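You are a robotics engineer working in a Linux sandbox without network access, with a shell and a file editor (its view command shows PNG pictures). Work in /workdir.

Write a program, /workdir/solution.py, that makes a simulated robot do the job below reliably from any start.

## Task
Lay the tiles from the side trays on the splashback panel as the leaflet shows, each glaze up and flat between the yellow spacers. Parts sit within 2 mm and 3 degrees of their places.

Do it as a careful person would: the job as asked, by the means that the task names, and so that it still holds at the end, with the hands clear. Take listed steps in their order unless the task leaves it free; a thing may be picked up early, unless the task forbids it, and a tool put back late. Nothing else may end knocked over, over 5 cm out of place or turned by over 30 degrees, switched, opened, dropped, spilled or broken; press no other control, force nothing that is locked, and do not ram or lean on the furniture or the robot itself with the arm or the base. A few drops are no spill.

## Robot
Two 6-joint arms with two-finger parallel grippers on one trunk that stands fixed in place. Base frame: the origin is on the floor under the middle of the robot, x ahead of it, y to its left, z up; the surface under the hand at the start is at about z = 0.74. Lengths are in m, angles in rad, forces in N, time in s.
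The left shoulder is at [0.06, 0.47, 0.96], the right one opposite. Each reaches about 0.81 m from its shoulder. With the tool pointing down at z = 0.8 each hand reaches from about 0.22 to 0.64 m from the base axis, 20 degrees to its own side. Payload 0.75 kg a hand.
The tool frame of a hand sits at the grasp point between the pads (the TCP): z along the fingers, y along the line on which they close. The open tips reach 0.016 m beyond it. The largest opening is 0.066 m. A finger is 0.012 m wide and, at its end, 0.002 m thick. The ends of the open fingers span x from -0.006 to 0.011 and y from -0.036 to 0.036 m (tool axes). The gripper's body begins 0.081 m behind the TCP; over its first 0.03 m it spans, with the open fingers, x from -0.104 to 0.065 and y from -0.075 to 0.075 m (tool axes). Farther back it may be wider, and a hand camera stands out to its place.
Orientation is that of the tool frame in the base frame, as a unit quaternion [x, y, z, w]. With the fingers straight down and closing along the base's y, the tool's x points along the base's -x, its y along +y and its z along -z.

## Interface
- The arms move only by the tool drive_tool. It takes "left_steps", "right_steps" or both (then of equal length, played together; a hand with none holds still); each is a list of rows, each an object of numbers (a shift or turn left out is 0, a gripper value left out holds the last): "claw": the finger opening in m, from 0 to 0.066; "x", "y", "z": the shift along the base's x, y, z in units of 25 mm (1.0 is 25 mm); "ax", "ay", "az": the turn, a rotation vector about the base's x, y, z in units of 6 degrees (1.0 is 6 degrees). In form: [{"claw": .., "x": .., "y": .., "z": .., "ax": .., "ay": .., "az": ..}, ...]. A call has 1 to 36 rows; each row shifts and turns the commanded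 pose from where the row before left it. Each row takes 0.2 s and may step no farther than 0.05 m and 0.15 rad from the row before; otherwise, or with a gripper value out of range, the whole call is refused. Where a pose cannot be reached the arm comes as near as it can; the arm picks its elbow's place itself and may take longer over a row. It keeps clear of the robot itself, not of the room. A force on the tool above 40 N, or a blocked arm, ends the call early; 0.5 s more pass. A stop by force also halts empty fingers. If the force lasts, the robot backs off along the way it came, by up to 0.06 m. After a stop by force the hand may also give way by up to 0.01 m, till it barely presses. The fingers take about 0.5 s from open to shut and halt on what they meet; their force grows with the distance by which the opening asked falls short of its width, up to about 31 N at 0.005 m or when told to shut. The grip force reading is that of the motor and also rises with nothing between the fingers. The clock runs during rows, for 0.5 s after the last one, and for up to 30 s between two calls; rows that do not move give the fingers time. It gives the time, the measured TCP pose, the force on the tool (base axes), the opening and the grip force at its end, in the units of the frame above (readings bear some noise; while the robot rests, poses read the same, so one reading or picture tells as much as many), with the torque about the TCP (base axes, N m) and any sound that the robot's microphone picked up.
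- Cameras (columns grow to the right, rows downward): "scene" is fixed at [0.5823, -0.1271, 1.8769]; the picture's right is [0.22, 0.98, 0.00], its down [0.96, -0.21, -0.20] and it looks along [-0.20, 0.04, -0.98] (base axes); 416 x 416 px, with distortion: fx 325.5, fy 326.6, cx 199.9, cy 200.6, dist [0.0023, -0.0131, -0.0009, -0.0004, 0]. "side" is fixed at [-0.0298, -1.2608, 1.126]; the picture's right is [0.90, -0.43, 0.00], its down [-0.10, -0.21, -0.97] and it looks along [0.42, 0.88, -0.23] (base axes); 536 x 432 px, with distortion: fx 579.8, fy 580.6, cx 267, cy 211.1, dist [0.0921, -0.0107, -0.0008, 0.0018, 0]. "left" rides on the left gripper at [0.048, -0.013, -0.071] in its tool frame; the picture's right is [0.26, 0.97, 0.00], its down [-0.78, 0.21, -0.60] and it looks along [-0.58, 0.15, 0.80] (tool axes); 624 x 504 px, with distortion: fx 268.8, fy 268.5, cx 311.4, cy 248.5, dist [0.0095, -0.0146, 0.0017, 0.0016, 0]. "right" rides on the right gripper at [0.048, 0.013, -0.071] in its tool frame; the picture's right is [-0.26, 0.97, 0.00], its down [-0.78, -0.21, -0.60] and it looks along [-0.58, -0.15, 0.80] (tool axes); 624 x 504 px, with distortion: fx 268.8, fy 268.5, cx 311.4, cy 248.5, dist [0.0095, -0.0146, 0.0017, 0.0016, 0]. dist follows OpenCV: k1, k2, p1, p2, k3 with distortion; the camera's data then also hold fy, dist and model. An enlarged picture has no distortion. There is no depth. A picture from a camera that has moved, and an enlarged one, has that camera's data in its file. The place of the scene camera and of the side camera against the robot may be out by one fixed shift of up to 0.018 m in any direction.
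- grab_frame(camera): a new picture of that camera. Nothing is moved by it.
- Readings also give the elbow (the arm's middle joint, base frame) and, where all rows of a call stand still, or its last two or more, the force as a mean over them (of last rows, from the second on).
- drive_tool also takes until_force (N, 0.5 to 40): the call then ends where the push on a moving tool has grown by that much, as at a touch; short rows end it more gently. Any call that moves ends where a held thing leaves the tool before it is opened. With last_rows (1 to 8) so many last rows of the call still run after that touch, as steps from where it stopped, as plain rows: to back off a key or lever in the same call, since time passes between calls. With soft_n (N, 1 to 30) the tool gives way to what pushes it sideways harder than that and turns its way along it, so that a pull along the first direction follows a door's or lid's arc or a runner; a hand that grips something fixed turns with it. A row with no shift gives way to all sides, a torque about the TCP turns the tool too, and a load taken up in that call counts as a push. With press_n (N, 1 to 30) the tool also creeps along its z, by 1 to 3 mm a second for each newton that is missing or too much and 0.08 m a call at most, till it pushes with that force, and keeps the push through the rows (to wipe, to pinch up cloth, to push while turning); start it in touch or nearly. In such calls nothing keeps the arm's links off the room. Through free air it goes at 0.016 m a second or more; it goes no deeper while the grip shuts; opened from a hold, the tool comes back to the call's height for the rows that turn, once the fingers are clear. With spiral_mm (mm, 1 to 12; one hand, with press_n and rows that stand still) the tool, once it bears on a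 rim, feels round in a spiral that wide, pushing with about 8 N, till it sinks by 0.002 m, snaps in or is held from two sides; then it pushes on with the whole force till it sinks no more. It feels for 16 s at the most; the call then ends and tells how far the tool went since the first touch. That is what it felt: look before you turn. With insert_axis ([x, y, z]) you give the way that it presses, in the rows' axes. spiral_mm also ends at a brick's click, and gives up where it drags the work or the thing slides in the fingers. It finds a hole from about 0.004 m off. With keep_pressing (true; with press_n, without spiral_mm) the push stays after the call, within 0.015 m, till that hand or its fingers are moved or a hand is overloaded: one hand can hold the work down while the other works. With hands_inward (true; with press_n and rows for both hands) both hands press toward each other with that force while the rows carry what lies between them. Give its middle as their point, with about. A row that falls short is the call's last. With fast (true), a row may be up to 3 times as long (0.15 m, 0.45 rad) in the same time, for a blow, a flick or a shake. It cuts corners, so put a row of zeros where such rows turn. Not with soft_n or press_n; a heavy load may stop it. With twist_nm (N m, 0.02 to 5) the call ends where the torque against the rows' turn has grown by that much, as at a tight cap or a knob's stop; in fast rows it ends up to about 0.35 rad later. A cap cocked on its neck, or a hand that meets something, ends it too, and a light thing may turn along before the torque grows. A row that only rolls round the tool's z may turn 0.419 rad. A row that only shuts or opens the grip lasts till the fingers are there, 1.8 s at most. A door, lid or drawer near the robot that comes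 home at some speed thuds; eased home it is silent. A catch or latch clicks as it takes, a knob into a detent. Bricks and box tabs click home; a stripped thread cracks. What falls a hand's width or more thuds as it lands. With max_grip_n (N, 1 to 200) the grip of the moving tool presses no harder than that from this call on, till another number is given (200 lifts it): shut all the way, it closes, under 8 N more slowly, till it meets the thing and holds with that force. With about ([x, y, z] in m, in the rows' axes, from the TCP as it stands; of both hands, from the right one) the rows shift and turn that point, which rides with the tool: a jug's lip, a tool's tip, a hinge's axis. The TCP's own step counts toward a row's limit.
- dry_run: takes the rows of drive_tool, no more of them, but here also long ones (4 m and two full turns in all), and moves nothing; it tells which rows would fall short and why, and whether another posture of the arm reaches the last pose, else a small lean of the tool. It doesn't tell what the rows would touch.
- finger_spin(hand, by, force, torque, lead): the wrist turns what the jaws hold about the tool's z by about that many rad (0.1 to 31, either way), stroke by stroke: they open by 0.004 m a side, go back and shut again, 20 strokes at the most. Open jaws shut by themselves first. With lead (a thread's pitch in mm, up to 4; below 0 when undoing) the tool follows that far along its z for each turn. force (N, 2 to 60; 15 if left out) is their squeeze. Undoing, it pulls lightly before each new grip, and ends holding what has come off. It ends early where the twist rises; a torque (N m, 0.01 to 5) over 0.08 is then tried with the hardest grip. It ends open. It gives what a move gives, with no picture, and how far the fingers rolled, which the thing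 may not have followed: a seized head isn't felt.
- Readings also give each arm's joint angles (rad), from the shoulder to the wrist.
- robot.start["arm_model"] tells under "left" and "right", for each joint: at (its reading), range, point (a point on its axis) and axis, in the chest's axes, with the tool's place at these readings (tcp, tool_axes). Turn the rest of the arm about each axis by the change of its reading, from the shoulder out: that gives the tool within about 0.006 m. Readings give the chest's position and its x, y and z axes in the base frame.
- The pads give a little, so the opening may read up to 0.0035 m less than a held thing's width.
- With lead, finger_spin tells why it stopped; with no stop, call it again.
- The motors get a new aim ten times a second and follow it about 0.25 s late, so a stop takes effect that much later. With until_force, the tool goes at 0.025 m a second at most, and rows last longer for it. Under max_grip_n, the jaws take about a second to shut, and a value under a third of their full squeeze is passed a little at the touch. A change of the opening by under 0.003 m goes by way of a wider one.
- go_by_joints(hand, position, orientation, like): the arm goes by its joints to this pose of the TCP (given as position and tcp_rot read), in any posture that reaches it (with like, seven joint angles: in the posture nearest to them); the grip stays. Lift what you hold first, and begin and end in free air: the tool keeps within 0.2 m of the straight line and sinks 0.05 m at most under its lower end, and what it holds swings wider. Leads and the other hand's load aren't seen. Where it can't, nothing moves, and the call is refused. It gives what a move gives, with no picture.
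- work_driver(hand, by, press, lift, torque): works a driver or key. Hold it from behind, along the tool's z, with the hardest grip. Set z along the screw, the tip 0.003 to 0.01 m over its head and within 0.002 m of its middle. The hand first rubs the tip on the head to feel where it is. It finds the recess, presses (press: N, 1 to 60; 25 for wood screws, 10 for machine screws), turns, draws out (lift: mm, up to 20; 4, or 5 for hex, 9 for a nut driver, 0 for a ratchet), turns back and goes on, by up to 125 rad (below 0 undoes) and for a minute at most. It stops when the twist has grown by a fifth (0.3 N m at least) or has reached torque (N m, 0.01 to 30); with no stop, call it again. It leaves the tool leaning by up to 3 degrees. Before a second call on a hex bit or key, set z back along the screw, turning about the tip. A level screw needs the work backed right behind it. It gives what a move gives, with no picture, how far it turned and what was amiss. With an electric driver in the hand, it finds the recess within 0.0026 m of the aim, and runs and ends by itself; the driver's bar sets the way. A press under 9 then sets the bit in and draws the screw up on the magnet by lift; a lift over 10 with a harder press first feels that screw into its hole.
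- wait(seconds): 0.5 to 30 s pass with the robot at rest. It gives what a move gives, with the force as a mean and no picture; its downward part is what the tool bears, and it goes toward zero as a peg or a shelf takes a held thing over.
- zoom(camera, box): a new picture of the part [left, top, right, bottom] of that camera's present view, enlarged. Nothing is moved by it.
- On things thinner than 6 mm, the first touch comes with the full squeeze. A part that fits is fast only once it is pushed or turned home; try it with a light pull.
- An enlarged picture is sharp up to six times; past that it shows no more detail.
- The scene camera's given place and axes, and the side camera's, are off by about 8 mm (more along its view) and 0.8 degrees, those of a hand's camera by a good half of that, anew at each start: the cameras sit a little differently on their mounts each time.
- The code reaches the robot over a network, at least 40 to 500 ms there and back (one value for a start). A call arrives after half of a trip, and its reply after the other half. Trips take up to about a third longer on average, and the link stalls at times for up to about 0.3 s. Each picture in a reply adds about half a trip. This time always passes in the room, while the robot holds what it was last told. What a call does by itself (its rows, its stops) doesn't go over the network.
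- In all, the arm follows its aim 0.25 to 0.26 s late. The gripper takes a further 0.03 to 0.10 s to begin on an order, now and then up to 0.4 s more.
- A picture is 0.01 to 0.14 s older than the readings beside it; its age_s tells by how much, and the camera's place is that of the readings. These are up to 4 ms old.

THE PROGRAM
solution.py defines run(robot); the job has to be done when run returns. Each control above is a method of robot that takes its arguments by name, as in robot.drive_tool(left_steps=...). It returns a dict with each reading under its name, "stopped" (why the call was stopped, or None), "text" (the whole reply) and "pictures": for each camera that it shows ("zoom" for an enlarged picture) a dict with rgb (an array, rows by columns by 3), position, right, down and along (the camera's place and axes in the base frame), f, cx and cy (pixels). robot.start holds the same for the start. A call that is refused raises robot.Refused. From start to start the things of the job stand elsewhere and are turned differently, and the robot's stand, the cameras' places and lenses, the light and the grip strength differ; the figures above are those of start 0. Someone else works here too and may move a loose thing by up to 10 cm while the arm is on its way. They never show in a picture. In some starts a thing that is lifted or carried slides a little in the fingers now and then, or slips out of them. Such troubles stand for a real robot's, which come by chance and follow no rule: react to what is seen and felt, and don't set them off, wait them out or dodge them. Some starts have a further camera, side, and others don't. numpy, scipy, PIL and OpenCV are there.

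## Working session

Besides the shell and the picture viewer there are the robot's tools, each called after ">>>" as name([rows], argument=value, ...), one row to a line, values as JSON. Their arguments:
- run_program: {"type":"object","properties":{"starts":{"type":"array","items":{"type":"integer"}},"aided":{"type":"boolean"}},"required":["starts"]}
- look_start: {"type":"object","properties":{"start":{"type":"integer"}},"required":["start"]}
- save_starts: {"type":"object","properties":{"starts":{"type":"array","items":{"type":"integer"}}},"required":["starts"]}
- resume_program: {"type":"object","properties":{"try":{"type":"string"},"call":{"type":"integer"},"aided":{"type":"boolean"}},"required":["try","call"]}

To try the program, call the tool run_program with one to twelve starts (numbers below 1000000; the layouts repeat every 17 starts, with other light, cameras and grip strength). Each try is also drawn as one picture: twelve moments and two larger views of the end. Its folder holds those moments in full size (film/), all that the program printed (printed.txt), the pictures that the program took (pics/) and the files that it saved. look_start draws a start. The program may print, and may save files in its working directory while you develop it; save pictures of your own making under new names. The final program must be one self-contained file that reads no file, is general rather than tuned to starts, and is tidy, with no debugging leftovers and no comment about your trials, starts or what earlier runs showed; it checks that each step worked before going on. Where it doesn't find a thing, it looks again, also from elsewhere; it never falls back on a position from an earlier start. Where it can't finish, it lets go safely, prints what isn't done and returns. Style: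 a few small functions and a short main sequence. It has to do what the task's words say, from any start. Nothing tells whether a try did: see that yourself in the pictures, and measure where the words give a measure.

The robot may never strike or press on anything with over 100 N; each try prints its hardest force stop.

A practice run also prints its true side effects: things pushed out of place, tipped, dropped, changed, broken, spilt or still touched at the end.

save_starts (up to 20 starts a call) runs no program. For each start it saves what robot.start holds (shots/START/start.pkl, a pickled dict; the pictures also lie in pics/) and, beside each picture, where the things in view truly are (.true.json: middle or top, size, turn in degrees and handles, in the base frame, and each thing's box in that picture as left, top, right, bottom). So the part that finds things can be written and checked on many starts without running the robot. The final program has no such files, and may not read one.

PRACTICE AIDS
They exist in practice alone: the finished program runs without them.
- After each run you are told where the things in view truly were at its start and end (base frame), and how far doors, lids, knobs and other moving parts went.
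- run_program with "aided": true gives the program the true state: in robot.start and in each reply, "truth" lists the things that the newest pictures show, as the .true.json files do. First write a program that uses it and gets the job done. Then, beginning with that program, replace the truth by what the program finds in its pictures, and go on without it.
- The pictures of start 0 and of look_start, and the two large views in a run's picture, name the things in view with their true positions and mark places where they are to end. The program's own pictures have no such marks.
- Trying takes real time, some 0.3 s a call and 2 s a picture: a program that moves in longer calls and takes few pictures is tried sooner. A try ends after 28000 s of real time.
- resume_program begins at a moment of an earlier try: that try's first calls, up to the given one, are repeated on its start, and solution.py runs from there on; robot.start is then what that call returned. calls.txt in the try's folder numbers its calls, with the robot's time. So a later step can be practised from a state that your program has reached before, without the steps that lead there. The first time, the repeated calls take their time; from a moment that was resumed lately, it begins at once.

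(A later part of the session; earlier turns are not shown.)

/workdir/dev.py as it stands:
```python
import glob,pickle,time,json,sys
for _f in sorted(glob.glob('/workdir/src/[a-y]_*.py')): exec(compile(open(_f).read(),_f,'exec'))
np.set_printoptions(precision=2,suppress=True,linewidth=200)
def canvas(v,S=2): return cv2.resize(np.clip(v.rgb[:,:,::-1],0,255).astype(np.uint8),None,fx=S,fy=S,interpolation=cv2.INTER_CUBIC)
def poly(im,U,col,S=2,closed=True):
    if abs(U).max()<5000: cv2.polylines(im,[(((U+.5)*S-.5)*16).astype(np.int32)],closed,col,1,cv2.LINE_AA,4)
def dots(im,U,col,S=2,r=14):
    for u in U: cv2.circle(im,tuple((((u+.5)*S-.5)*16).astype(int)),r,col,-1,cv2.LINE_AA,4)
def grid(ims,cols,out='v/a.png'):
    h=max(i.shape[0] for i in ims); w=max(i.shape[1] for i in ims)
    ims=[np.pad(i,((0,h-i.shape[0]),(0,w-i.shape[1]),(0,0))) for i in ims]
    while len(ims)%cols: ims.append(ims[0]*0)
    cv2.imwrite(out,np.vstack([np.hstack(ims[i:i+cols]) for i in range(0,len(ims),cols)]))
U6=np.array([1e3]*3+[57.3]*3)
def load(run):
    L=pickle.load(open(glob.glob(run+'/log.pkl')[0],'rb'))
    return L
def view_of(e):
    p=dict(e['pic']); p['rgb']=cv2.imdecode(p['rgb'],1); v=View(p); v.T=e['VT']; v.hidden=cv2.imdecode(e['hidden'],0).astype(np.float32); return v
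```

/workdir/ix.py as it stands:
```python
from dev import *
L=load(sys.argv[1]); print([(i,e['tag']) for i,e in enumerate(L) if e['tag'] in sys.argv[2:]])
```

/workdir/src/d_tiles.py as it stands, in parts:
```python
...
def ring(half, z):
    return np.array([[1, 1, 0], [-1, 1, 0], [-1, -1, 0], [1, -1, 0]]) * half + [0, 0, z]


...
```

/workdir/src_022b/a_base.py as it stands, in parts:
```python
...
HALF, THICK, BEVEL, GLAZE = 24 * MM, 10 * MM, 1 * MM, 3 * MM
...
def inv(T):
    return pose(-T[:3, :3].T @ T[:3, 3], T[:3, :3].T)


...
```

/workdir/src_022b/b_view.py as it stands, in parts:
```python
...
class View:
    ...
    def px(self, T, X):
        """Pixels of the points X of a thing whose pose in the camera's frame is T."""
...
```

>>> run_program(starts=[45,47,51,52,53,54,55,56,57,58,59,60])

```text
start 45: the program ran to its end; ended at 1097 s after 605 calls; force stops 0; side effects: none; picture: runs/026_start45/film.png
truly, at the start (base frame, m): small black tile middle [0.614, 0.365, 0.749], turned -72.0 degrees; small black tile middle [0.544, 0.344, 0.749], turned -73.0 degrees; small black tile middle [0.455, 0.325, 0.749], turned -71.0 degrees; small blue tile middle [0.593, 0.433, 0.749], turned -76.0 degrees; small blue tile middle [0.524, 0.412, 0.749], turned -74.0 degrees; small blue tile middle [0.456, 0.392, 0.749], turned -73.0 degrees; small white tile middle [0.54, -0.502, 0.749], turned -109.0 degrees; small white tile middle [0.471, -0.479, 0.749], turned -110.0 degrees; small white tile middle [0.404, -0.456, 0.749], turned -111.0 degrees; small white tile middle [0.336, -0.432, 0.749], turned -112.0 degrees; small white tile middle [0.562, -0.434, 0.749], turned -106.0 degrees; small white tile middle [0.493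, -0.411, 0.749], turned -110.0 degrees; small white tile middle [0.427, -0.388, 0.749], turned -107.0 degrees; small white tile middle [0.359, -0.364, 0.749], turned -111.0 degrees; small white tile middle [0.585, -0.368, 0.749], turned -108.0 degrees; small white tile middle [0.519, -0.327, 0.749], turned -106.0 degrees
truly, at the end (base frame, m): small black tile middle [0.496, 0.016, 0.766], turned -90.0 degrees; small black tile middle [0.495, -0.087, 0.766], turned -90.0 degrees; small black tile middle [0.496, -0.19, 0.766], turned 0.0 degrees; small blue tile middle [0.496, -0.035, 0.766], turned -90.0 degrees; small blue tile middle [0.495, 0.068, 0.766], turned -90.0 degrees; small blue tile middle [0.495, -0.139, 0.766], turned -90.0 degrees; small white tile middle [0.547, 0.067, 0.766], turned -90.0 degrees; small white tile middle [0.444, -0.035, 0.766], turned -90.0 degrees; small white tile middle [0.445, -0.138, 0.766], turned -180.0 degrees; small white tile middle [0.444, -0.191, 0.766], turned -180.0 degrees; small white tile middle [0.547, 0.015, 0.766], turned -90.0 degrees; small white tile middle [0.547, -0.138, 0.766], turned -90.0 degrees; small white tile middle [0.444, 0.015, 0.766], turned -90.0 degrees; small white tile middle [0.444, -0.087, 0.766], turned -90.0 degrees; small white tile middle [0.547, -0.087, 0.766], turned -180.0 degrees; small white tile middle [0.547, -0.035, 0.766], turned -90.0 degrees
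(2, 4) a tile slipped out of the fingers
(2, 0) a tile slipped out of the fingers
(1, 5) stopped in row 4 (left hand): the held thing left 
(1, 1) stopped in row 11 (left hand): the held thing left
(1, 1) a tile was lost from sight
(1, 1) a tile was lost from sight
(1, 0) stopped in row 8 (left hand): the held thing left 
laid 18

start 47: the program ran to its end; ended at 932 s after 539 calls; force stops 0; side effects: none; picture: runs/026_start47/film.png
truly, at the start (base frame, m): small black tile middle [0.577, 0.309, 0.749], turned -95.0 degrees; small black tile middle [0.505, 0.317, 0.749], turned -96.0 degrees; small black tile middle [0.433, 0.324, 0.749], turned -96.0 degrees; small blue tile middle [0.584, 0.38, 0.749], turned -99.0 degrees; small blue tile middle [0.512, 0.388, 0.749], turned -97.0 degrees; small blue tile middle [0.442, 0.395, 0.749], turned -95.0 degrees; small white tile middle [0.598, -0.468, 0.749], turned 149.0 degrees; small white tile middle [0.519, -0.476, 0.749], turned -76.0 degrees; small white tile middle [0.451, -0.495, 0.749], turned -77.0 degrees; small white tile middle [0.381, -0.513, 0.749], turned -78.0 degrees; small white tile middle [0.57, -0.388, 0.749], turned -72.0 degrees; small white tile middle [0.5, -0.407, 0.749], turned -76.0 degrees; small white tile middle [0.432, -0.425, 0.749], turned -73.0 degrees; small white tile middle [0.363, -0.444, 0.749], turned -77.0 degrees; small white tile middle [0.552, -0.321, 0.749], turned -74.0 degrees; small white tile middle [0.482, -0.339, 0.749], turned -74.0 degrees
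truly, at the end (base frame, m): small black tile middle [0.495, 0.015, 0.766], turned -90.0 degrees; small black tile middle [0.496, -0.191, 0.766], turned -180.0 degrees; small black tile middle [0.496, -0.087, 0.766], turned -90.0 degrees; small blue tile middle [0.496, -0.035, 0.766], turned -90.0 degrees; small blue tile middle [0.496, 0.068, 0.766], turned -90.0 degrees; small blue tile middle [0.496, -0.138, 0.766], turned -90.0 degrees; small white tile middle [0.547, 0.015, 0.766], turned -180.0 degrees; small white tile middle [0.547, -0.087, 0.766], turned -90.0 degrees; small white tile middle [0.444, 0.015, 0.766], turned 0.0 degrees; small white tile middle [0.444, -0.087, 0.766], turned 0.0 degrees; small white tile middle [0.547, -0.035, 0.766], turned 180.0 degrees; small white tile middle [0.547, -0.138, 0.766], turned -90.0 degrees; small white tile middle [0.444, -0.035, 0.766], turned 0.0 degrees; small white tile middle [0.444, -0.138, 0.766], turned 0.0 degrees; small white tile middle [0.547, 0.067, 0.766], turned -90.0 degrees; small white tile middle [0.547, -0.191, 0.766], turned -90.0 degrees
(2, 3) stopped in row 10 (right hand): the held thing lef
(2, 5) the spacers were not seen
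(1, 2) stopped in row 4 (left hand): the held thing left 
(1, 0) a tile slipped out of the fingers
laid 18

start 51: the program ran to its end; ended at 1027 s after 483 calls; force stops 0; side effects: none; picture: runs/026_start51/film.png
truly, at the start (base frame, m): small black tile middle [0.517, 0.326, 0.749], turned -76.0 degrees; small black tile middle [0.446, 0.31, 0.749], turned -77.0 degrees; small black tile middle [0.376, 0.293, 0.749], turned -77.0 degrees; small blue tile middle [0.5, 0.395, 0.749], turned -80.0 degrees; small blue tile middle [0.43, 0.379, 0.749], turned -78.0 degrees; small blue tile middle [0.361, 0.363, 0.749], turned -76.0 degrees; small white tile middle [0.621, -0.477, 0.749], turned -77.0 degrees; small white tile middle [0.55, -0.495, 0.749], turned -77.0 degrees; small white tile middle [0.482, -0.512, 0.749], turned -79.0 degrees; small white tile middle [0.411, -0.528, 0.749], turned -79.0 degrees; small white tile middle [0.603, -0.408, 0.749], turned -74.0 degrees; small white tile middle [0.533, -0.425, 0.749], turned -77.0 degrees; small white tile middle [0.465, -0.441, 0.749], turned -75.0 degrees; small white tile middle [0.395, -0.458, 0.749], turned -78.0 degrees; small white tile middle [0.587, -0.34, 0.749], turned -76.0 degrees; small white tile middle [0.517, -0.356, 0.749], turned -75.0 degrees
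truly, at the end (base frame, m): small black tile middle [0.496, 0.016, 0.766], turned -90.0 degrees; small black tile middle [0.496, -0.087, 0.766], turned -90.0 degrees; small black tile middle [0.495, -0.191, 0.766], turned -90.0 degrees; small blue tile middle [0.495, 0.068, 0.766], turned -90.0 degrees; small blue tile middle [0.496, -0.035, 0.766], turned -90.0 degrees; small blue tile middle [0.496, -0.138, 0.766], turned -90.0 degrees; small white tile middle [0.547, 0.017, 0.766], turned 0.0 degrees; small white tile middle [0.547, -0.086, 0.766], turned -90.0 degrees; small white tile middle [0.444, 0.016, 0.766], turned 0.0 degrees; small white tile middle [0.444, -0.087, 0.766], turned -90.0 degrees; small white tile middle [0.547, 0.068, 0.766], turned -90.0 degrees; small white tile middle [0.547, -0.138, 0.766], turned -90.0 degrees; small white tile middle [0.444, 0.068, 0.766], turned -90.0 degrees; small white tile middle [0.445, -0.138, 0.766], turned 0.0 degrees; small white tile middle [0.547, -0.035, 0.766], turned 0.0 degrees; small white tile middle [0.547, -0.191, 0.766], turned -90.0 degrees
laid 18

start 52: the program ran to its end; ended at 1095 s after 524 calls; force stops 0; side effects: none; picture: runs/026_start52/film.png
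truly, at the start (base frame, m): small black tile middle [0.489, 0.292, 0.749], turned -96.0 degrees; small black tile middle [0.417, 0.301, 0.749], turned -97.0 degrees; small black tile middle [0.346, 0.31, 0.749], turned -98.0 degrees; small blue tile middle [0.498, 0.362, 0.749], turned -100.0 degrees; small blue tile middle [0.426, 0.372, 0.749], turned -98.0 degrees; small blue tile middle [0.356, 0.381, 0.749], turned -97.0 degrees; small white tile middle [0.668, -0.528, 0.749], turned -10.0 degrees; small white tile middle [0.602, -0.51, 0.749], turned -100.0 degrees; small white tile middle [0.533, -0.5, 0.749], turned -101.0 degrees; small white tile middle [0.461, -0.488, 0.749], turned -102.0 degrees; small white tile middle [0.684, -0.451, 0.749], turned -96.0 degrees; small white tile middle [0.613, -0.44, 0.749], turned -100.0 degrees; small white tile middle [0.544, -0.428, 0.749], turned -97.0 degrees; small white tile middle [0.473, -0.417, 0.749], turned -101.0 degrees; small white tile middle [0.695, -0.382, 0.749], turned -98.0 degrees; small white tile middle [0.625, -0.37, 0.749], turned -98.0 degrees
truly, at the end (base frame, m): small black tile middle [0.495, 0.015, 0.766], turned -180.0 degrees; small black tile middle [0.496, -0.087, 0.766], turned -90.0 degrees; small black tile middle [0.496, -0.191, 0.766], turned -90.0 degrees; small blue tile middle [0.496, -0.035, 0.766], turned -90.0 degrees; small blue tile middle [0.495, 0.068, 0.766], turned -90.0 degrees; small blue tile middle [0.496, -0.138, 0.766], turned -180.0 degrees; small white tile middle [0.547, 0.068, 0.766], turned 0.0 degrees; small white tile middle [0.547, -0.19, 0.766], turned -90.0 degrees; small white tile middle [0.444, 0.068, 0.766], turned -90.0 degrees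; small white tile middle [0.444, -0.191, 0.766], turned -90.0 degrees; small white tile middle [0.547, -0.035, 0.766], turned -90.0 degrees; small white tile middle [0.548, -0.138, 0.766], turned -90.0 degrees; small white tile middle [0.445, -0.035, 0.766], turned -90.0 degrees; small white tile middle [0.444, -0.138, 0.766], turned -90.0 degrees; small white tile middle [0.548, 0.015, 0.766], turned -90.0 degrees; small white tile middle [0.547, -0.086, 0.766], turned -90.0 degrees
(2, 5) a tile is not where it was
(1, 2) a tile slipped out of the fingers
(1, 0) stopped in row 6 (left hand): the held thing left 
laid 18

start 53: the program ran to its end; ended at 1077 s after 561 calls; force stops 2, the hardest at 40 N; side effects: none; picture: runs/026_start53/film.png
truly, at the start (base frame, m): small black tile middle [0.54, 0.361, 0.749], turned -103.0 degrees; small black tile middle [0.469, 0.379, 0.749], turned -104.0 degrees; small black tile middle [0.399, 0.397, 0.749], turned -105.0 degrees; small blue tile middle [0.556, 0.43, 0.749], turned -107.0 degrees; small blue tile middle [0.487, 0.448, 0.749], turned -105.0 degrees; small blue tile middle [0.418, 0.465, 0.749], turned -103.0 degrees; small white tile middle [0.675, -0.423, 0.749], turned -74.0 degrees; small white tile middle [0.605, -0.444, 0.749], turned -74.0 degrees; small white tile middle [0.538, -0.465, 0.749], turned -76.0 degrees; small white tile middle [0.468, -0.485, 0.749], turned -76.0 degrees; small white tile middle [0.653, -0.355, 0.749], turned -71.0 degrees; small white tile middle [0.584, -0.376, 0.749], turned -74.0 degrees; small white tile middle [0.517, -0.396, 0.749], turned -72.0 degrees; small white tile middle [0.448, -0.416, 0.749], turned -75.0 degrees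; small white tile middle [0.633, -0.288, 0.749], turned -73.0 degrees; small white tile middle [0.568, -0.294, 0.749], turned 25.0 degrees
truly, at the end (base frame, m): small black tile middle [0.495, -0.037, 0.766], turned -90.0 degrees; small black tile middle [0.495, 0.065, 0.766], turned -90.0 degrees; small black tile middle [0.495, -0.141, 0.766], turned -90.0 degrees; small blue tile middle [0.496, 0.014, 0.766], turned -180.0 degrees; small blue tile middle [0.496, -0.088, 0.766], turned -90.0 degrees; small blue tile middle [0.495, 0.117, 0.766], turned -90.0 degrees; small white tile middle [0.547, -0.037, 0.766], turned -90.0 degrees; small white tile middle [0.547, 0.117, 0.766], turned -90.0 degrees; small white tile middle [0.444, 0.014, 0.766], turned 0.0 degrees; small white tile middle [0.444, -0.088, 0.766], turned -90.0 degrees; small white tile middle [0.547, 0.065, 0.766], turned -90.0 degrees; small white tile middle [0.547, -0.141, 0.766], turned -90.0 degrees; small white tile middle [0.444, -0.037, 0.766], turned -90.0 degrees; small white tile middle [0.444, 0.117, 0.766], turned -90.0 degrees; small white tile middle [0.547, -0.088, 0.766], turned -90.0 degrees; small white tile middle [0.547, 0.014, 0.766], turned 90.0 degrees
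(2, 3) a tile cannot be laid as it is held
(1, 0) a tile was lost from sight
laid 18

start 54: the program ran to its end; ended at 1287 s after 621 calls; force stops 0; side effects: none; picture: runs/026_start54/film.png
truly, at the start (base frame, m): small black tile middle [0.576, 0.302, 0.749], turned -88.0 degrees; small black tile middle [0.504, 0.3, 0.749], turned -89.0 degrees; small black tile middle [0.431, 0.299, 0.749], turned -89.0 degrees; small blue tile middle [0.574, 0.373, 0.749], turned -92.0 degrees; small blue tile middle [0.502, 0.372, 0.749], turned -90.0 degrees; small blue tile middle [0.431, 0.37, 0.749], turned -88.0 degrees; small white tile middle [0.553, -0.533, 0.749], turned -109.0 degrees; small white tile middle [0.484, -0.51, 0.749], turned -109.0 degrees; small white tile middle [0.417, -0.488, 0.749], turned -111.0 degrees; small white tile middle [0.348, -0.465, 0.749], turned -111.0 degrees; small white tile middle [0.574, -0.464, 0.749], turned -106.0 degrees; small white tile middle [0.506, -0.442, 0.749], turned -109.0 degrees; small white tile middle [0.439, -0.419, 0.749], turned -107.0 degrees; small white tile middle [0.371, -0.397, 0.749], turned -110.0 degrees; small white tile middle [0.613, -0.391, 0.749], turned 81.0 degrees; small white tile middle [0.529, -0.375, 0.749], turned -107.0 degrees
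truly, at the end (base frame, m): small black tile middle [0.495, 0.016, 0.766], turned -90.0 degrees; small black tile middle [0.495, -0.087, 0.766], turned -90.0 degrees; small black tile middle [0.496, -0.191, 0.766], turned -90.0 degrees; small blue tile middle [0.495, -0.138, 0.766], turned -180.0 degrees; small blue tile middle [0.496, -0.035, 0.766], turned -90.0 degrees; small blue tile middle [0.496, 0.068, 0.766], turned -90.0 degrees; small white tile middle [0.547, -0.087, 0.766], turned -90.0 degrees; small white tile middle [0.444, -0.035, 0.766], turned -90.0 degrees; small white tile middle [0.444, -0.138, 0.766], turned -180.0 degrees; small white tile middle [0.444, -0.191, 0.766], turned -180.0 degrees; small white tile middle [0.547, 0.016, 0.766], turned -90.0 degrees; small white tile middle [0.548, -0.138, 0.766], turned -90.0 degrees; small white tile middle [0.444, -0.087, 0.766], turned -90.0 degrees; small white tile middle [0.444, 0.015, 0.766], turned -90.0 degrees; small white tile middle [0.547, -0.035, 0.766], turned 0.0 degrees; small white tile middle [0.546, 0.067, 0.766], turned -90.0 degrees
(2, 2) stopped in row 13 (right hand): the held thing lef
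(1, 3) stopped in row 16 (left hand): the held thing left
(1, 3) a tile is not where it was
(0, 4) stopped in row 4 (right hand): the held thing left
(0, 2) stopped in row 9 (right hand): the held thing left
laid 18

start 55: the program ran to its end; ended at 967 s after 511 calls; force stops 0; side effects: none; picture: runs/026_start55/film.png
truly, at the start (base frame, m): small black tile middle [0.572, 0.373, 0.749], turned -61.0 degrees; small black tile middle [0.508, 0.34, 0.749], turned -62.0 degrees; small black tile middle [0.444, 0.306, 0.749], turned -63.0 degrees; small blue tile middle [0.539, 0.436, 0.749], turned -65.0 degrees; small blue tile middle [0.475, 0.403, 0.749], turned -63.0 degrees; small blue tile middle [0.412, 0.37, 0.749], turned -62.0 degrees; small white tile middle [0.755, -0.467, 0.749], turned -90.0 degrees; small white tile middle [0.683, -0.468, 0.749], turned -90.0 degrees; small white tile middle [0.612, -0.469, 0.749], turned -91.0 degrees; small white tile middle [0.54, -0.469, 0.749], turned -92.0 degrees; small white tile middle [0.753, -0.395, 0.749], turned -86.0 degrees; small white tile middle [0.681, -0.396, 0.749], turned -90.0 degrees; small white tile middle [0.611, -0.397, 0.749], turned -87.0 degrees; small white tile middle [0.539, -0.398, 0.749], turned -91.0 degrees; small white tile middle [0.752, -0.325, 0.749], turned -88.0 degrees; small white tile middle [0.681, -0.326, 0.749], turned -88.0 degrees
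truly, at the end (base frame, m): small black tile middle [0.496, 0.015, 0.766], turned -90.0 degrees; small black tile middle [0.495, -0.087, 0.766], turned -90.0 degrees; small black tile middle [0.495, -0.191, 0.766], turned -90.0 degrees; small blue tile middle [0.495, -0.035, 0.766], turned -90.0 degrees; small blue tile middle [0.495, 0.067, 0.766], turned -90.0 degrees; small blue tile middle [0.495, -0.138, 0.766], turned -90.0 degrees; small white tile middle [0.444, -0.191, 0.766], turned -90.0 degrees; small white tile middle [0.547, -0.087, 0.766], turned -90.0 degrees; small white tile middle [0.444, -0.035, 0.766], turned -90.0 degrees; small white tile middle [0.444, -0.138, 0.766], turned -90.0 degrees; small white tile middle [0.547, -0.035, 0.766], turned -90.0 degrees; small white tile middle [0.547, 0.068, 0.766], turned -90.0 degrees; small white tile middle [0.444, 0.015, 0.766], turned -90.0 degrees; small white tile middle [0.444, -0.087, 0.766], turned -90.0 degrees; small white tile middle [0.548, 0.015, 0.766], turned -90.0 degrees; small white tile middle [0.547, -0.138, 0.766], turned -90.0 degrees
(2, 5) a tile is not where it was
laid 18

start 56: the program ran to its end; ended at 1015 s after 526 calls; force stops 0; side effects: none; picture: runs/026_start56/film.png
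truly, at the start (base frame, m): small black tile middle [0.613, 0.326, 0.749], turned -75.0 degrees; small black tile middle [0.541, 0.295, 0.749], turned 89.0 degrees; small black tile middle [0.472, 0.292, 0.749], turned -77.0 degrees; small blue tile middle [0.596, 0.395, 0.749], turned -79.0 degrees; small blue tile middle [0.526, 0.379, 0.749], turned -77.0 degrees; small blue tile middle [0.441, 0.365, 0.749], turned -100.0 degrees; small white tile middle [0.713, -0.47, 0.749], turned -83.0 degrees; small white tile middle [0.641, -0.48, 0.749], turned -83.0 degrees; small white tile middle [0.571, -0.491, 0.749], turned -84.0 degrees; small white tile middle [0.499, -0.5, 0.749], turned -85.0 degrees; small white tile middle [0.702, -0.399, 0.749], turned -79.0 degrees; small white tile middle [0.63, -0.41, 0.749], turned -83.0 degrees; small white tile middle [0.561, -0.419, 0.749], turned -80.0 degrees; small white tile middle [0.49, -0.429, 0.749], turned -84.0 degrees; small white tile middle [0.692, -0.33, 0.749], turned -81.0 degrees; small white tile middle [0.621, -0.34, 0.749], turned -81.0 degrees
truly, at the end (base frame, m): small black tile middle [0.496, 0.015, 0.766], turned -90.0 degrees; small black tile middle [0.495, -0.191, 0.766], turned 90.0 degrees; small black tile middle [0.496, -0.087, 0.766], turned -90.0 degrees; small blue tile middle [0.496, -0.035, 0.766], turned -90.0 degrees; small blue tile middle [0.495, 0.067, 0.766], turned -90.0 degrees; small blue tile middle [0.495, -0.138, 0.766], turned -90.0 degrees; small white tile middle [0.547, -0.035, 0.766], turned -90.0 degrees; small white tile middle [0.547, 0.068, 0.766], turned -90.0 degrees; small white tile middle [0.444, -0.035, 0.766], turned -90.0 degrees; small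 white tile middle [0.444, -0.087, 0.766], turned -90.0 degrees; small white tile middle [0.547, -0.087, 0.766], turned -90.0 degrees; small white tile middle [0.547, -0.138, 0.766], turned -90.0 degrees; small white tile middle [0.444, 0.068, 0.766], turned -90.0 degrees; small white tile middle [0.444, -0.191, 0.766], turned -90.0 degrees; small white tile middle [0.547, 0.015, 0.766], turned -90.0 degrees; small white tile middle [0.547, -0.191, 0.766], turned -90.0 degrees
(1, 2) stopped in row 12 (left hand): the held thing left
laid 18

start 57: the program ran to its end; ended at 2524 s after 1251 calls; force stops 0; side effects: none; picture: runs/026_start57/film.png
truly, at the start (base frame, m): small black tile middle [0.536, 0.349, 0.749], turned -103.0 degrees; small black tile middle [0.467, 0.352, 0.749], turned -19.0 degrees; small black tile middle [0.395, 0.384, 0.749], turned -104.0 degrees; small blue tile middle [0.552, 0.418, 0.749], turned -107.0 degrees; small blue tile middle [0.482, 0.436, 0.749], turned -105.0 degrees; small blue tile middle [0.414, 0.453, 0.749], turned -103.0 degrees; small white tile middle [0.669, -0.404, 0.749], turned -76.0 degrees; small white tile middle [0.598, -0.421, 0.749], turned -77.0 degrees; small white tile middle [0.53, -0.439, 0.749], turned -78.0 degrees; small white tile middle [0.459, -0.456, 0.749], turned -79.0 degrees; small white tile middle [0.65, -0.334, 0.749], turned -73.0 degrees; small white tile middle [0.58, -0.352, 0.749], turned -77.0 degrees; small white tile middle [0.512, -0.369, 0.749], turned -74.0 degrees; small white tile middle [0.442, -0.387, 0.749], turned -78.0 degrees; small white tile middle [0.633, -0.267, 0.749], turned -75.0 degrees; small white tile middle [0.563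, -0.284, 0.749], turned -75.0 degrees
truly, at the end (base frame, m): small black tile middle [0.496, -0.037, 0.766], turned -90.0 degrees; small black tile middle [0.495, 0.066, 0.766], turned 0.0 degrees; small black tile middle [0.495, -0.141, 0.766], turned -180.0 degrees; small blue tile middle [0.496, 0.014, 0.766], turned -90.0 degrees; small blue tile middle [0.496, -0.088, 0.766], turned -90.0 degrees; small blue tile middle [0.495, 0.118, 0.766], turned -90.0 degrees; small white tile middle [0.548, -0.036, 0.766], turned -90.0 degrees; small white tile middle [0.547, 0.065, 0.766], turned -90.0 degrees; small white tile middle [0.444, -0.037, 0.766], turned -90.0 degrees; small white tile middle [0.444, 0.066, 0.766], turned -90.0 degrees; small white tile middle [0.547, 0.014, 0.766], turned -90.0 degrees; small white tile middle [0.547, -0.141, 0.766], turned -90.0 degrees; small white tile middle [0.445, 0.014, 0.766], turned 0.0 degrees; small white tile middle [0.444, -0.141, 0.766], turned -90.0 degrees; small white tile middle [0.282, -0.038, 0.745], turned -90.0 degrees; small white tile middle [0.548, -0.088, 0.766], turned -90.0 degrees
(2, 3) a tile is not where it was
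(0, 5) no white tile can be brought to its place
(0, 5) no white tile can be brought to its place
(0, 5) no white tile can be brought to its place
(0, 5) no white tile can be brought to its place
(0, 5) no white tile can be brought to its place
(0, 5) no white tile can be brought to its place
(0, 5) no white tile can be brought to its place
(0, 5) no white tile can be brought to its place
(0, 5) no white tile can be brought to its place
(0, 5) no white tile can be brought to its place
(0, 5) no white tile can be brought to its place
(0, 5) no white tile can be brought to its place
(0, 5) no white tile can be brought to its place
(0, 5) no white tile can be brought to its place
(0, 5) no white tile can be brought to its place
(0, 5) no white tile can be brought to its place
(0, 5) no white tile can be brought to its place
(0, 5) no white tile can be brought to its place
(0, 5) no white tile can be brought to its place
(0, 5) no white tile can be brought to its place
(0, 5) no white tile can be brought to its place
Not done: the white tile of row 0, column 5.
laid 17

start 58: the program ran to its end; ended at 932 s after 469 calls; force stops 0; side effects: none; picture: runs/026_start58/film.png
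truly, at the start (base frame, m): small black tile middle [0.526, 0.317, 0.749], turned -60.0 degrees; small black tile middle [0.462, 0.282, 0.749], turned -61.0 degrees; small black tile middle [0.399, 0.248, 0.749], turned -62.0 degrees; small blue tile middle [0.495, 0.396, 0.749], turned -25.0 degrees; small blue tile middle [0.433, 0.355, 0.749], turned -60.0 degrees; small blue tile middle [0.366, 0.311, 0.749], turned -61.0 degrees; small white tile middle [0.69, -0.511, 0.749], turned -70.0 degrees; small white tile middle [0.628, -0.55, 0.749], turned 152.0 degrees; small white tile middle [0.556, -0.56, 0.749], turned -72.0 degrees; small white tile middle [0.487, -0.584, 0.749], turned -73.0 degrees; small white tile middle [0.664, -0.444, 0.749], turned -67.0 degrees; small white tile middle [0.596, -0.469, 0.749], turned -71.0 degrees; small white tile middle [0.531, -0.492, 0.749], turned -68.0 degrees; small white tile middle [0.463, -0.517, 0.749], turned -72.0 degrees; small white tile middle [0.654, -0.362, 0.749], turned -155.0 degrees; small white tile middle [0.573, -0.402, 0.749], turned -69.0 degrees
truly, at the end (base frame, m): small black tile middle [0.495, -0.034, 0.766], turned -90.0 degrees; small black tile middle [0.496, -0.137, 0.766], turned -90.0 degrees; small black tile middle [0.495, -0.241, 0.766], turned -90.0 degrees; small blue tile middle [0.496, 0.018, 0.766], turned -90.0 degrees; small blue tile middle [0.495, -0.085, 0.766], turned -90.0 degrees; small blue tile middle [0.495, -0.188, 0.766], turned -90.0 degrees; small white tile middle [0.547, -0.085, 0.766], turned -90.0 degrees; small white tile middle [0.547, -0.034, 0.766], turned -180.0 degrees; small white tile middle [0.444, 0.018, 0.766], turned -90.0 degrees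; small white tile middle [0.444, -0.085, 0.766], turned -90.0 degrees; small white tile middle [0.547, -0.137, 0.766], turned -90.0 degrees; small white tile middle [0.547, 0.018, 0.766], turned 0.0 degrees; small white tile middle [0.444, -0.034, 0.766], turned -90.0 degrees; small white tile middle [0.444, -0.188, 0.766], turned -90.0 degrees; small white tile middle [0.547, -0.188, 0.766], turned 180.0 degrees; small white tile middle [0.547, -0.241, 0.766], turned -90.0 degrees
laid 18

start 59: the program ran to its end; ended at 966 s after 569 calls; force stops 0; side effects: none; picture: runs/026_start59/film.png
truly, at the start (base frame, m): small black tile middle [0.61, 0.374, 0.749], turned -66.0 degrees; small black tile middle [0.543, 0.346, 0.749], turned -67.0 degrees; small black tile middle [0.466, 0.306, 0.749], turned -97.0 degrees; small blue tile middle [0.582, 0.439, 0.749], turned -70.0 degrees; small blue tile middle [0.515, 0.412, 0.749], turned -68.0 degrees; small blue tile middle [0.45, 0.385, 0.749], turned -67.0 degrees; small white tile middle [0.592, -0.46, 0.749], turned -68.0 degrees; small white tile middle [0.524, -0.488, 0.749], turned -68.0 degrees; small white tile middle [0.46, -0.516, 0.749], turned -70.0 degrees; small white tile middle [0.392, -0.543, 0.749], turned -70.0 degrees; small white tile middle [0.563, -0.394, 0.749], turned -65.0 degrees; small white tile middle [0.496, -0.422, 0.749], turned -69.0 degrees; small white tile middle [0.432, -0.449, 0.749], turned -66.0 degrees; small white tile middle [0.365, -0.477, 0.749], turned -69.0 degrees; small white tile middle [0.536, -0.33, 0.749], turned -67.0 degrees; small white tile middle [0.47, -0.357, 0.749], turned -66.0 degrees
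truly, at the end (base frame, m): small black tile middle [0.496, 0.015, 0.766], turned -90.0 degrees; small black tile middle [0.496, -0.087, 0.766], turned -90.0 degrees; small black tile middle [0.496, -0.191, 0.766], turned 180.0 degrees; small blue tile middle [0.496, -0.035, 0.766], turned -90.0 degrees; small blue tile middle [0.496, 0.067, 0.766], turned -90.0 degrees; small blue tile middle [0.495, -0.138, 0.766], turned 0.0 degrees; small white tile middle [0.548, 0.015, 0.766], turned -90.0 degrees; small white tile middle [0.547, -0.087, 0.766], turned -90.0 degrees; small white tile middle [0.444, 0.015, 0.766], turned 0.0 degrees; small white tile middle [0.444, -0.087, 0.766], turned -90.0 degrees; small white tile middle [0.547, -0.035, 0.766], turned 0.0 degrees; small white tile middle [0.547, -0.138, 0.766], turned -90.0 degrees; small white tile middle [0.444, -0.035, 0.766], turned 0.0 degrees; small white tile middle [0.444, -0.138, 0.766], turned 0.0 degrees; small white tile middle [0.547, 0.067, 0.766], turned -90.0 degrees; small white tile middle [0.547, -0.191, 0.766], turned -90.0 degrees
(2, 0) a tile is not where it was
(1, 1) stopped in row 4 (left hand): the held thing left 
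(1, 0) a tile slipped out of the fingers
laid 18

start 60: the program ran to its end; ended at 1129 s after 624 calls; force stops 1, the hardest at 40 N; side effects: none; picture: runs/026_start60/film.png
truly, at the start (base frame, m): small black tile middle [0.507, 0.331, 0.749], turned 94.0 degrees; small black tile middle [0.431, 0.33, 0.749], turned -80.0 degrees; small black tile middle [0.359, 0.318, 0.749], turned -81.0 degrees; small blue tile middle [0.486, 0.424, 0.749], turned 133.0 degrees; small blue tile middle [0.419, 0.401, 0.749], turned -81.0 degrees; small blue tile middle [0.349, 0.389, 0.749], turned -80.0 degrees; small white tile middle [0.636, -0.53, 0.749], turned -104.0 degrees; small white tile middle [0.565, -0.512, 0.749], turned -105.0 degrees; small white tile middle [0.497, -0.496, 0.749], turned -106.0 degrees; small white tile middle [0.427, -0.477, 0.749], turned -107.0 degrees; small white tile middle [0.652, -0.46, 0.749], turned -101.0 degrees; small white tile middle [0.582, -0.443, 0.749], turned -105.0 degrees; small white tile middle [0.514, -0.425, 0.749], turned -102.0 degrees; small white tile middle [0.444, -0.408, 0.749], turned -106.0 degrees; small white tile middle [0.669, -0.392, 0.749], turned -103.0 degrees; small white tile middle [0.608, -0.363, 0.749], turned 82.0 degrees
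truly, at the end (base frame, m): small black tile middle [0.495, 0.015, 0.766], turned 90.0 degrees; small black tile middle [0.496, -0.087, 0.766], turned -90.0 degrees; small black tile middle [0.495, -0.19, 0.766], turned -91.0 degrees; small blue tile middle [0.496, -0.036, 0.766], turned 90.0 degrees; small blue tile middle [0.496, 0.067, 0.766], turned -90.0 degrees; small blue tile middle [0.496, -0.138, 0.766], turned 0.0 degrees; small white tile middle [0.547, -0.087, 0.766], turned -90.0 degrees; small white tile middle [0.547, -0.138, 0.766], turned -90.0 degrees; small white tile middle [0.444, -0.087, 0.766], turned -90.0 degrees; small white tile middle [0.445, -0.138, 0.766], turned -90.0 degrees; small white tile middle [0.547, 0.015, 0.766], turned -90.0 degrees; small white tile middle [0.548, 0.067, 0.766], turned -90.0 degrees; small white tile middle [0.444, -0.035, 0.766], turned -90.0 degrees; small white tile middle [0.444, 0.068, 0.766], turned -180.0 degrees; small white tile middle [0.444, -0.19, 0.766], turned -180.0 degrees; small white tile middle [0.548, -0.035, 0.766], turned 90.0 degrees
(2, 3) a tile slipped out of the fingers
(2, 4) stopped in row 6 (right hand): the held thing left
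(2, 5) stopped in row 8 (left hand): the held thing left 
(1, 0) stopped in row 9 (left hand): the held thing left 
(0, 5) stopped in row 4 (right hand): the held thing left
(0, 1) stopped in row 4 (right hand): the held thing left
laid 18
```

```bash
cd /workdir && grep -n "TROUBLE\|FORCE STOP\|examine\|MOVE\|survey\|on panel\|panel \[\|turn" runs/026_start57/notes.txt | sed -E 's/ +/ /g' | cut -c1-180 | head -90
```

```text
1:panel [ 414.96 -147.99 761. 0. 0. -0.94]
4:survey 18 whi(0.71 2.15 0.96) whi(0.70 2.12 0.96) whi(0.68 2.16 0.97) whi(0.65 2.07 0.96) whi(0.65 2.12 0.96) bla(0.65 0.62 0.99) whi(0.64 2.15 0.96) whi(0.64 2.09 0.96) whi(0.64
5:MOVE (2, 2) white right direct [ 661.5 -391.71 12. ] lean 34 back -0 t 61.7
17:MOVE (2, 3) white right stage [ 628.5 -253.71 15. ] lean 18 back 1 t 94.4
22:MOVE (2, 3) white left direct [360.36 0. 0. ] lean 38 back -0 t 119.5
24:TROUBLE a tile is not where it was 135.8
25:survey 16 unshown []
26:MOVE (2, 3) white right stage [ 645. -321.21 15. ] lean 18 back 1 t 144.6
31:MOVE (2, 3) white left direct [360.36 0. 0. ] lean 38 back -0 t 175.5
43:MOVE (2, 1) white right direct [ 558. -270.21 12. ] lean 26 back -0 t 216.3
57:MOVE (2, 4) white right stage [ 591. -408.21 12. ] lean 18 back 1 t 263.9
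62:MOVE (2, 4) white left direct [360.36 0. 0. ] lean 26 back -0 t 292.9
74:MOVE (2, 0) white right direct [ 573. -339.21 12. ] lean 18 back 1 t 332.7
86:MOVE (2, 5) white right stage [ 481.5 -270.21 12. ] lean 18 back 1 t 372.2
91:MOVE (2, 5) white left direct [360.36 0. 0. ] lean 18 back 1 t 396.3
103:MOVE (1, 2) black left stage [540.5 368.79 -12. ] lean 18 back 1 t 436.9
108:MOVE (1, 2) black right direct [360.36 0. 0. ] lean 26 back -0 t 461.1
120:MOVE (1, 3) blue left direct [558.5 439.29 -18. ] lean 26 back -0 t 499.8
132:MOVE (1, 1) blue left stage [489.5 457.29 -15. ] lean 18 back 1 t 537.6
137:MOVE (1, 1) blue right direct [360.36 0. 0. ] lean 18 back 1 t 566.4
153:MOVE (1, 4) black left direct [471.5 373.29 -18. ] lean 18 back 1 t 616.9
167:MOVE (1, 0) black left stage [401. 407.79 75.01] lean 18 back 1 t 656.4
172:MOVE (1, 0) black right direct [360.36 0. 0. ] lean 18 back 1 t 680.8
184:MOVE (1, 5) blue left direct [422. 475.29 -12. ] lean 14 back 2 t 720.6
196:MOVE (0, 2) white right direct [ 522. -424.71 12. ] lean 18 back 1 t 761.2
208:MOVE (0, 3) white right direct [ 505.5 -354.21 -75.01] lean 30 back -0 t 800.8
220:MOVE (0, 1) white right direct [ 406.5 -301.71 -12. ] lean 18 back 1 t 833.6
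232:MOVE (0, 4) white right stage [ 451.5 -439.71 9. ] lean 14 back 2 t 863.8
237:MOVE (0, 4) white left direct [360.36 0. 0. ] lean 18 back 1 t 889.7
251:MOVE (0, 0) white right direct [ 435. -370.71 12. ] lean 14 back 2 t 934.1
263:TROUBLE no white tile can be brought to its place 970.4
264:survey 0 unshown []
275:TROUBLE no white tile can be brought to its place 1051.8
276:survey 0 unshown []
287:TROUBLE no white tile can be brought to its place 1124.5
288:survey 0 unshown []
299:TROUBLE no white tile can be brought to its place 1197.8
300:survey 0 unshown []
310:TROUBLE no white tile can be brought to its place 1271.0
311:survey 0 unshown []
322:TROUBLE no white tile can be brought to its place 1344.6
323:survey 0 unshown []
333:TROUBLE no white tile can be brought to its place 1418.2
334:survey 0 unshown []
345:survey 0 unshown []
346:TROUBLE no white tile can be brought to its place 1491.6
347:survey 0 unshown []
357:TROUBLE no white tile can be brought to its place 1567.8
358:survey 0 unshown []
369:TROUBLE no white tile can be brought to its place 1641.1
370:survey 0 unshown []
381:TROUBLE no white tile can be brought to its place 1714.3
382:survey 0 unshown []
393:TROUBLE no white tile can be brought to its place 1787.5
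394:survey 0 unshown []
405:TROUBLE no white tile can be brought to its place 1860.7
406:survey 0 unshown []
416:TROUBLE no white tile can be brought to its place 1933.7
417:survey 0 unshown []
427:survey 0 unshown []
428:TROUBLE no white tile can be brought to its place 2006.9
429:survey 0 unshown []
440:TROUBLE no white tile can be brought to its place 2083.0
441:survey 0 unshown []
451:TROUBLE no white tile can be brought to its place 2156.2
452:survey 0 unshown []
462:TROUBLE no white tile can be brought to its place 2229.0
463:survey 0 unshown []
474:TROUBLE no white tile can be brought to its place 2301.9
475:survey 0 unshown []
486:TROUBLE no white tile can be brought to its place 2374.8
487:survey 0 unshown []
497:TROUBLE no white tile can be brought to its place 2447.7
498:survey 0 unshown []
509:survey 0 unshown []
```

View /workdir/runs/026_start57/film.png

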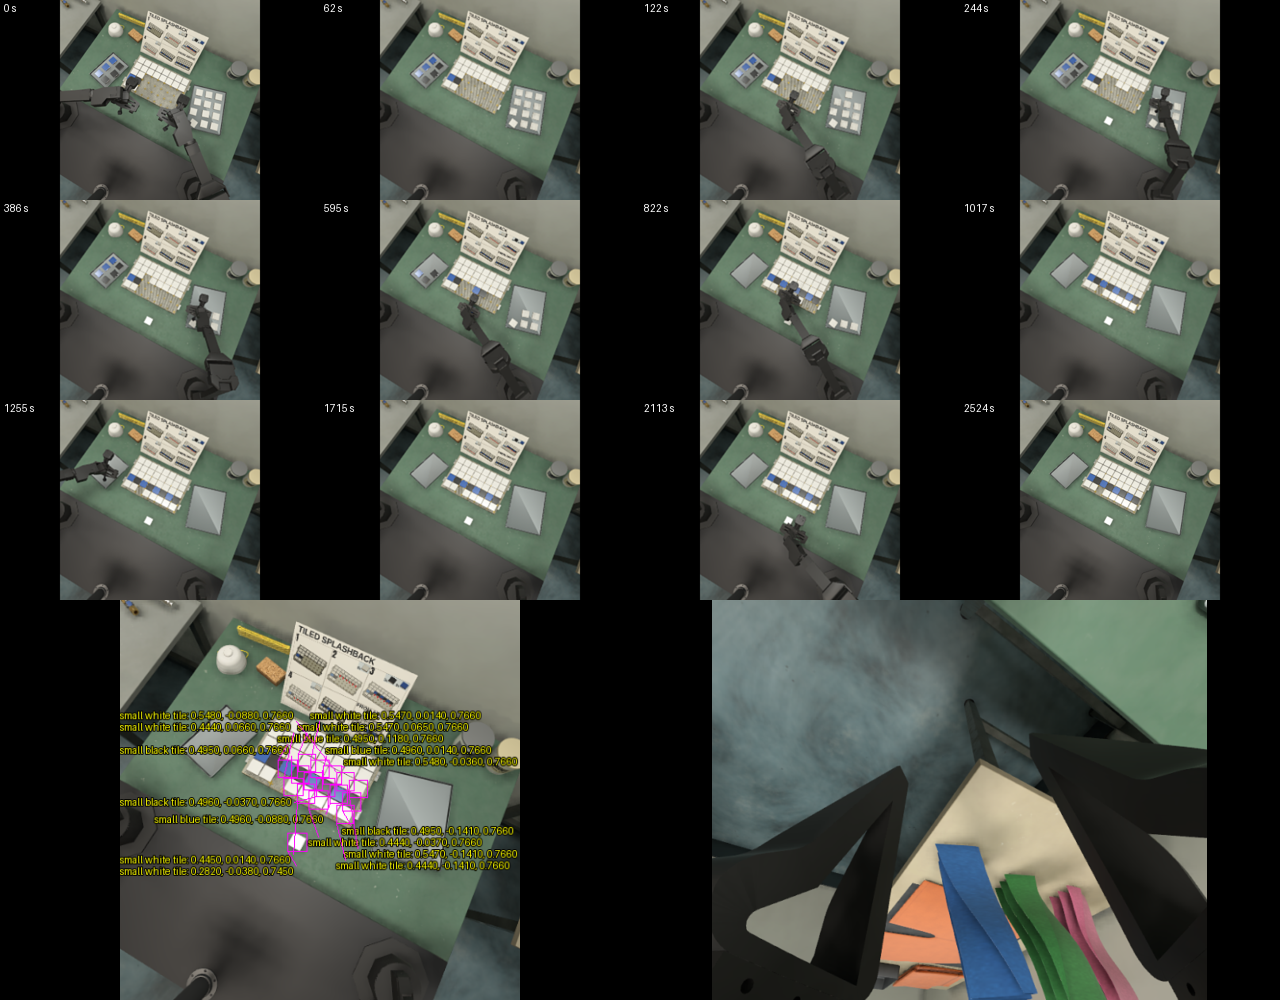

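```bash
cd /workdir && python3 ix.py runs/026_start57 survey | cut -c1-400; python3 - <<'E'
from dev import *
L=load('runs/026_start57')
idx=[i for i,e in enumerate(L) if e['tag']=='survey']
ims=[]
for i in idx[3:4]+idx[6:7]+[idx[15],idx[22]]:
    e=L[i]; v=view_of(e); S=1.3; im=canvas(v,S)
    for s,p,g in e['found']: poly(im,v.px(inv(v.T)@p,ring(HALF,THICK)),(0,0,255),S)
    ims.append(im); print(i,v.size,len(e['found']))
grid(ims,2)
E
```

```text
[(0, 'survey'), (1, 'survey'), (2, 'survey'), (16, 'survey'), (17, 'survey'), (18, 'survey'), (180, 'survey'), (181, 'survey'), (182, 'survey'), (183, 'survey'), (184, 'survey'), (185, 'survey'), (186, 'survey'), (187, 'survey'), (188, 'survey'), (189, 'survey'), (190, 'survey'), (191, 'survey'), (192, 'survey'), (193, 'survey'), (194, 'survey'), (195, 'survey'), (196, 'survey'), (197, 'survey'), 
16 [416 416] 23
180 [416 416] 39
189 [624 504] 2
196 [624 504] 2
```

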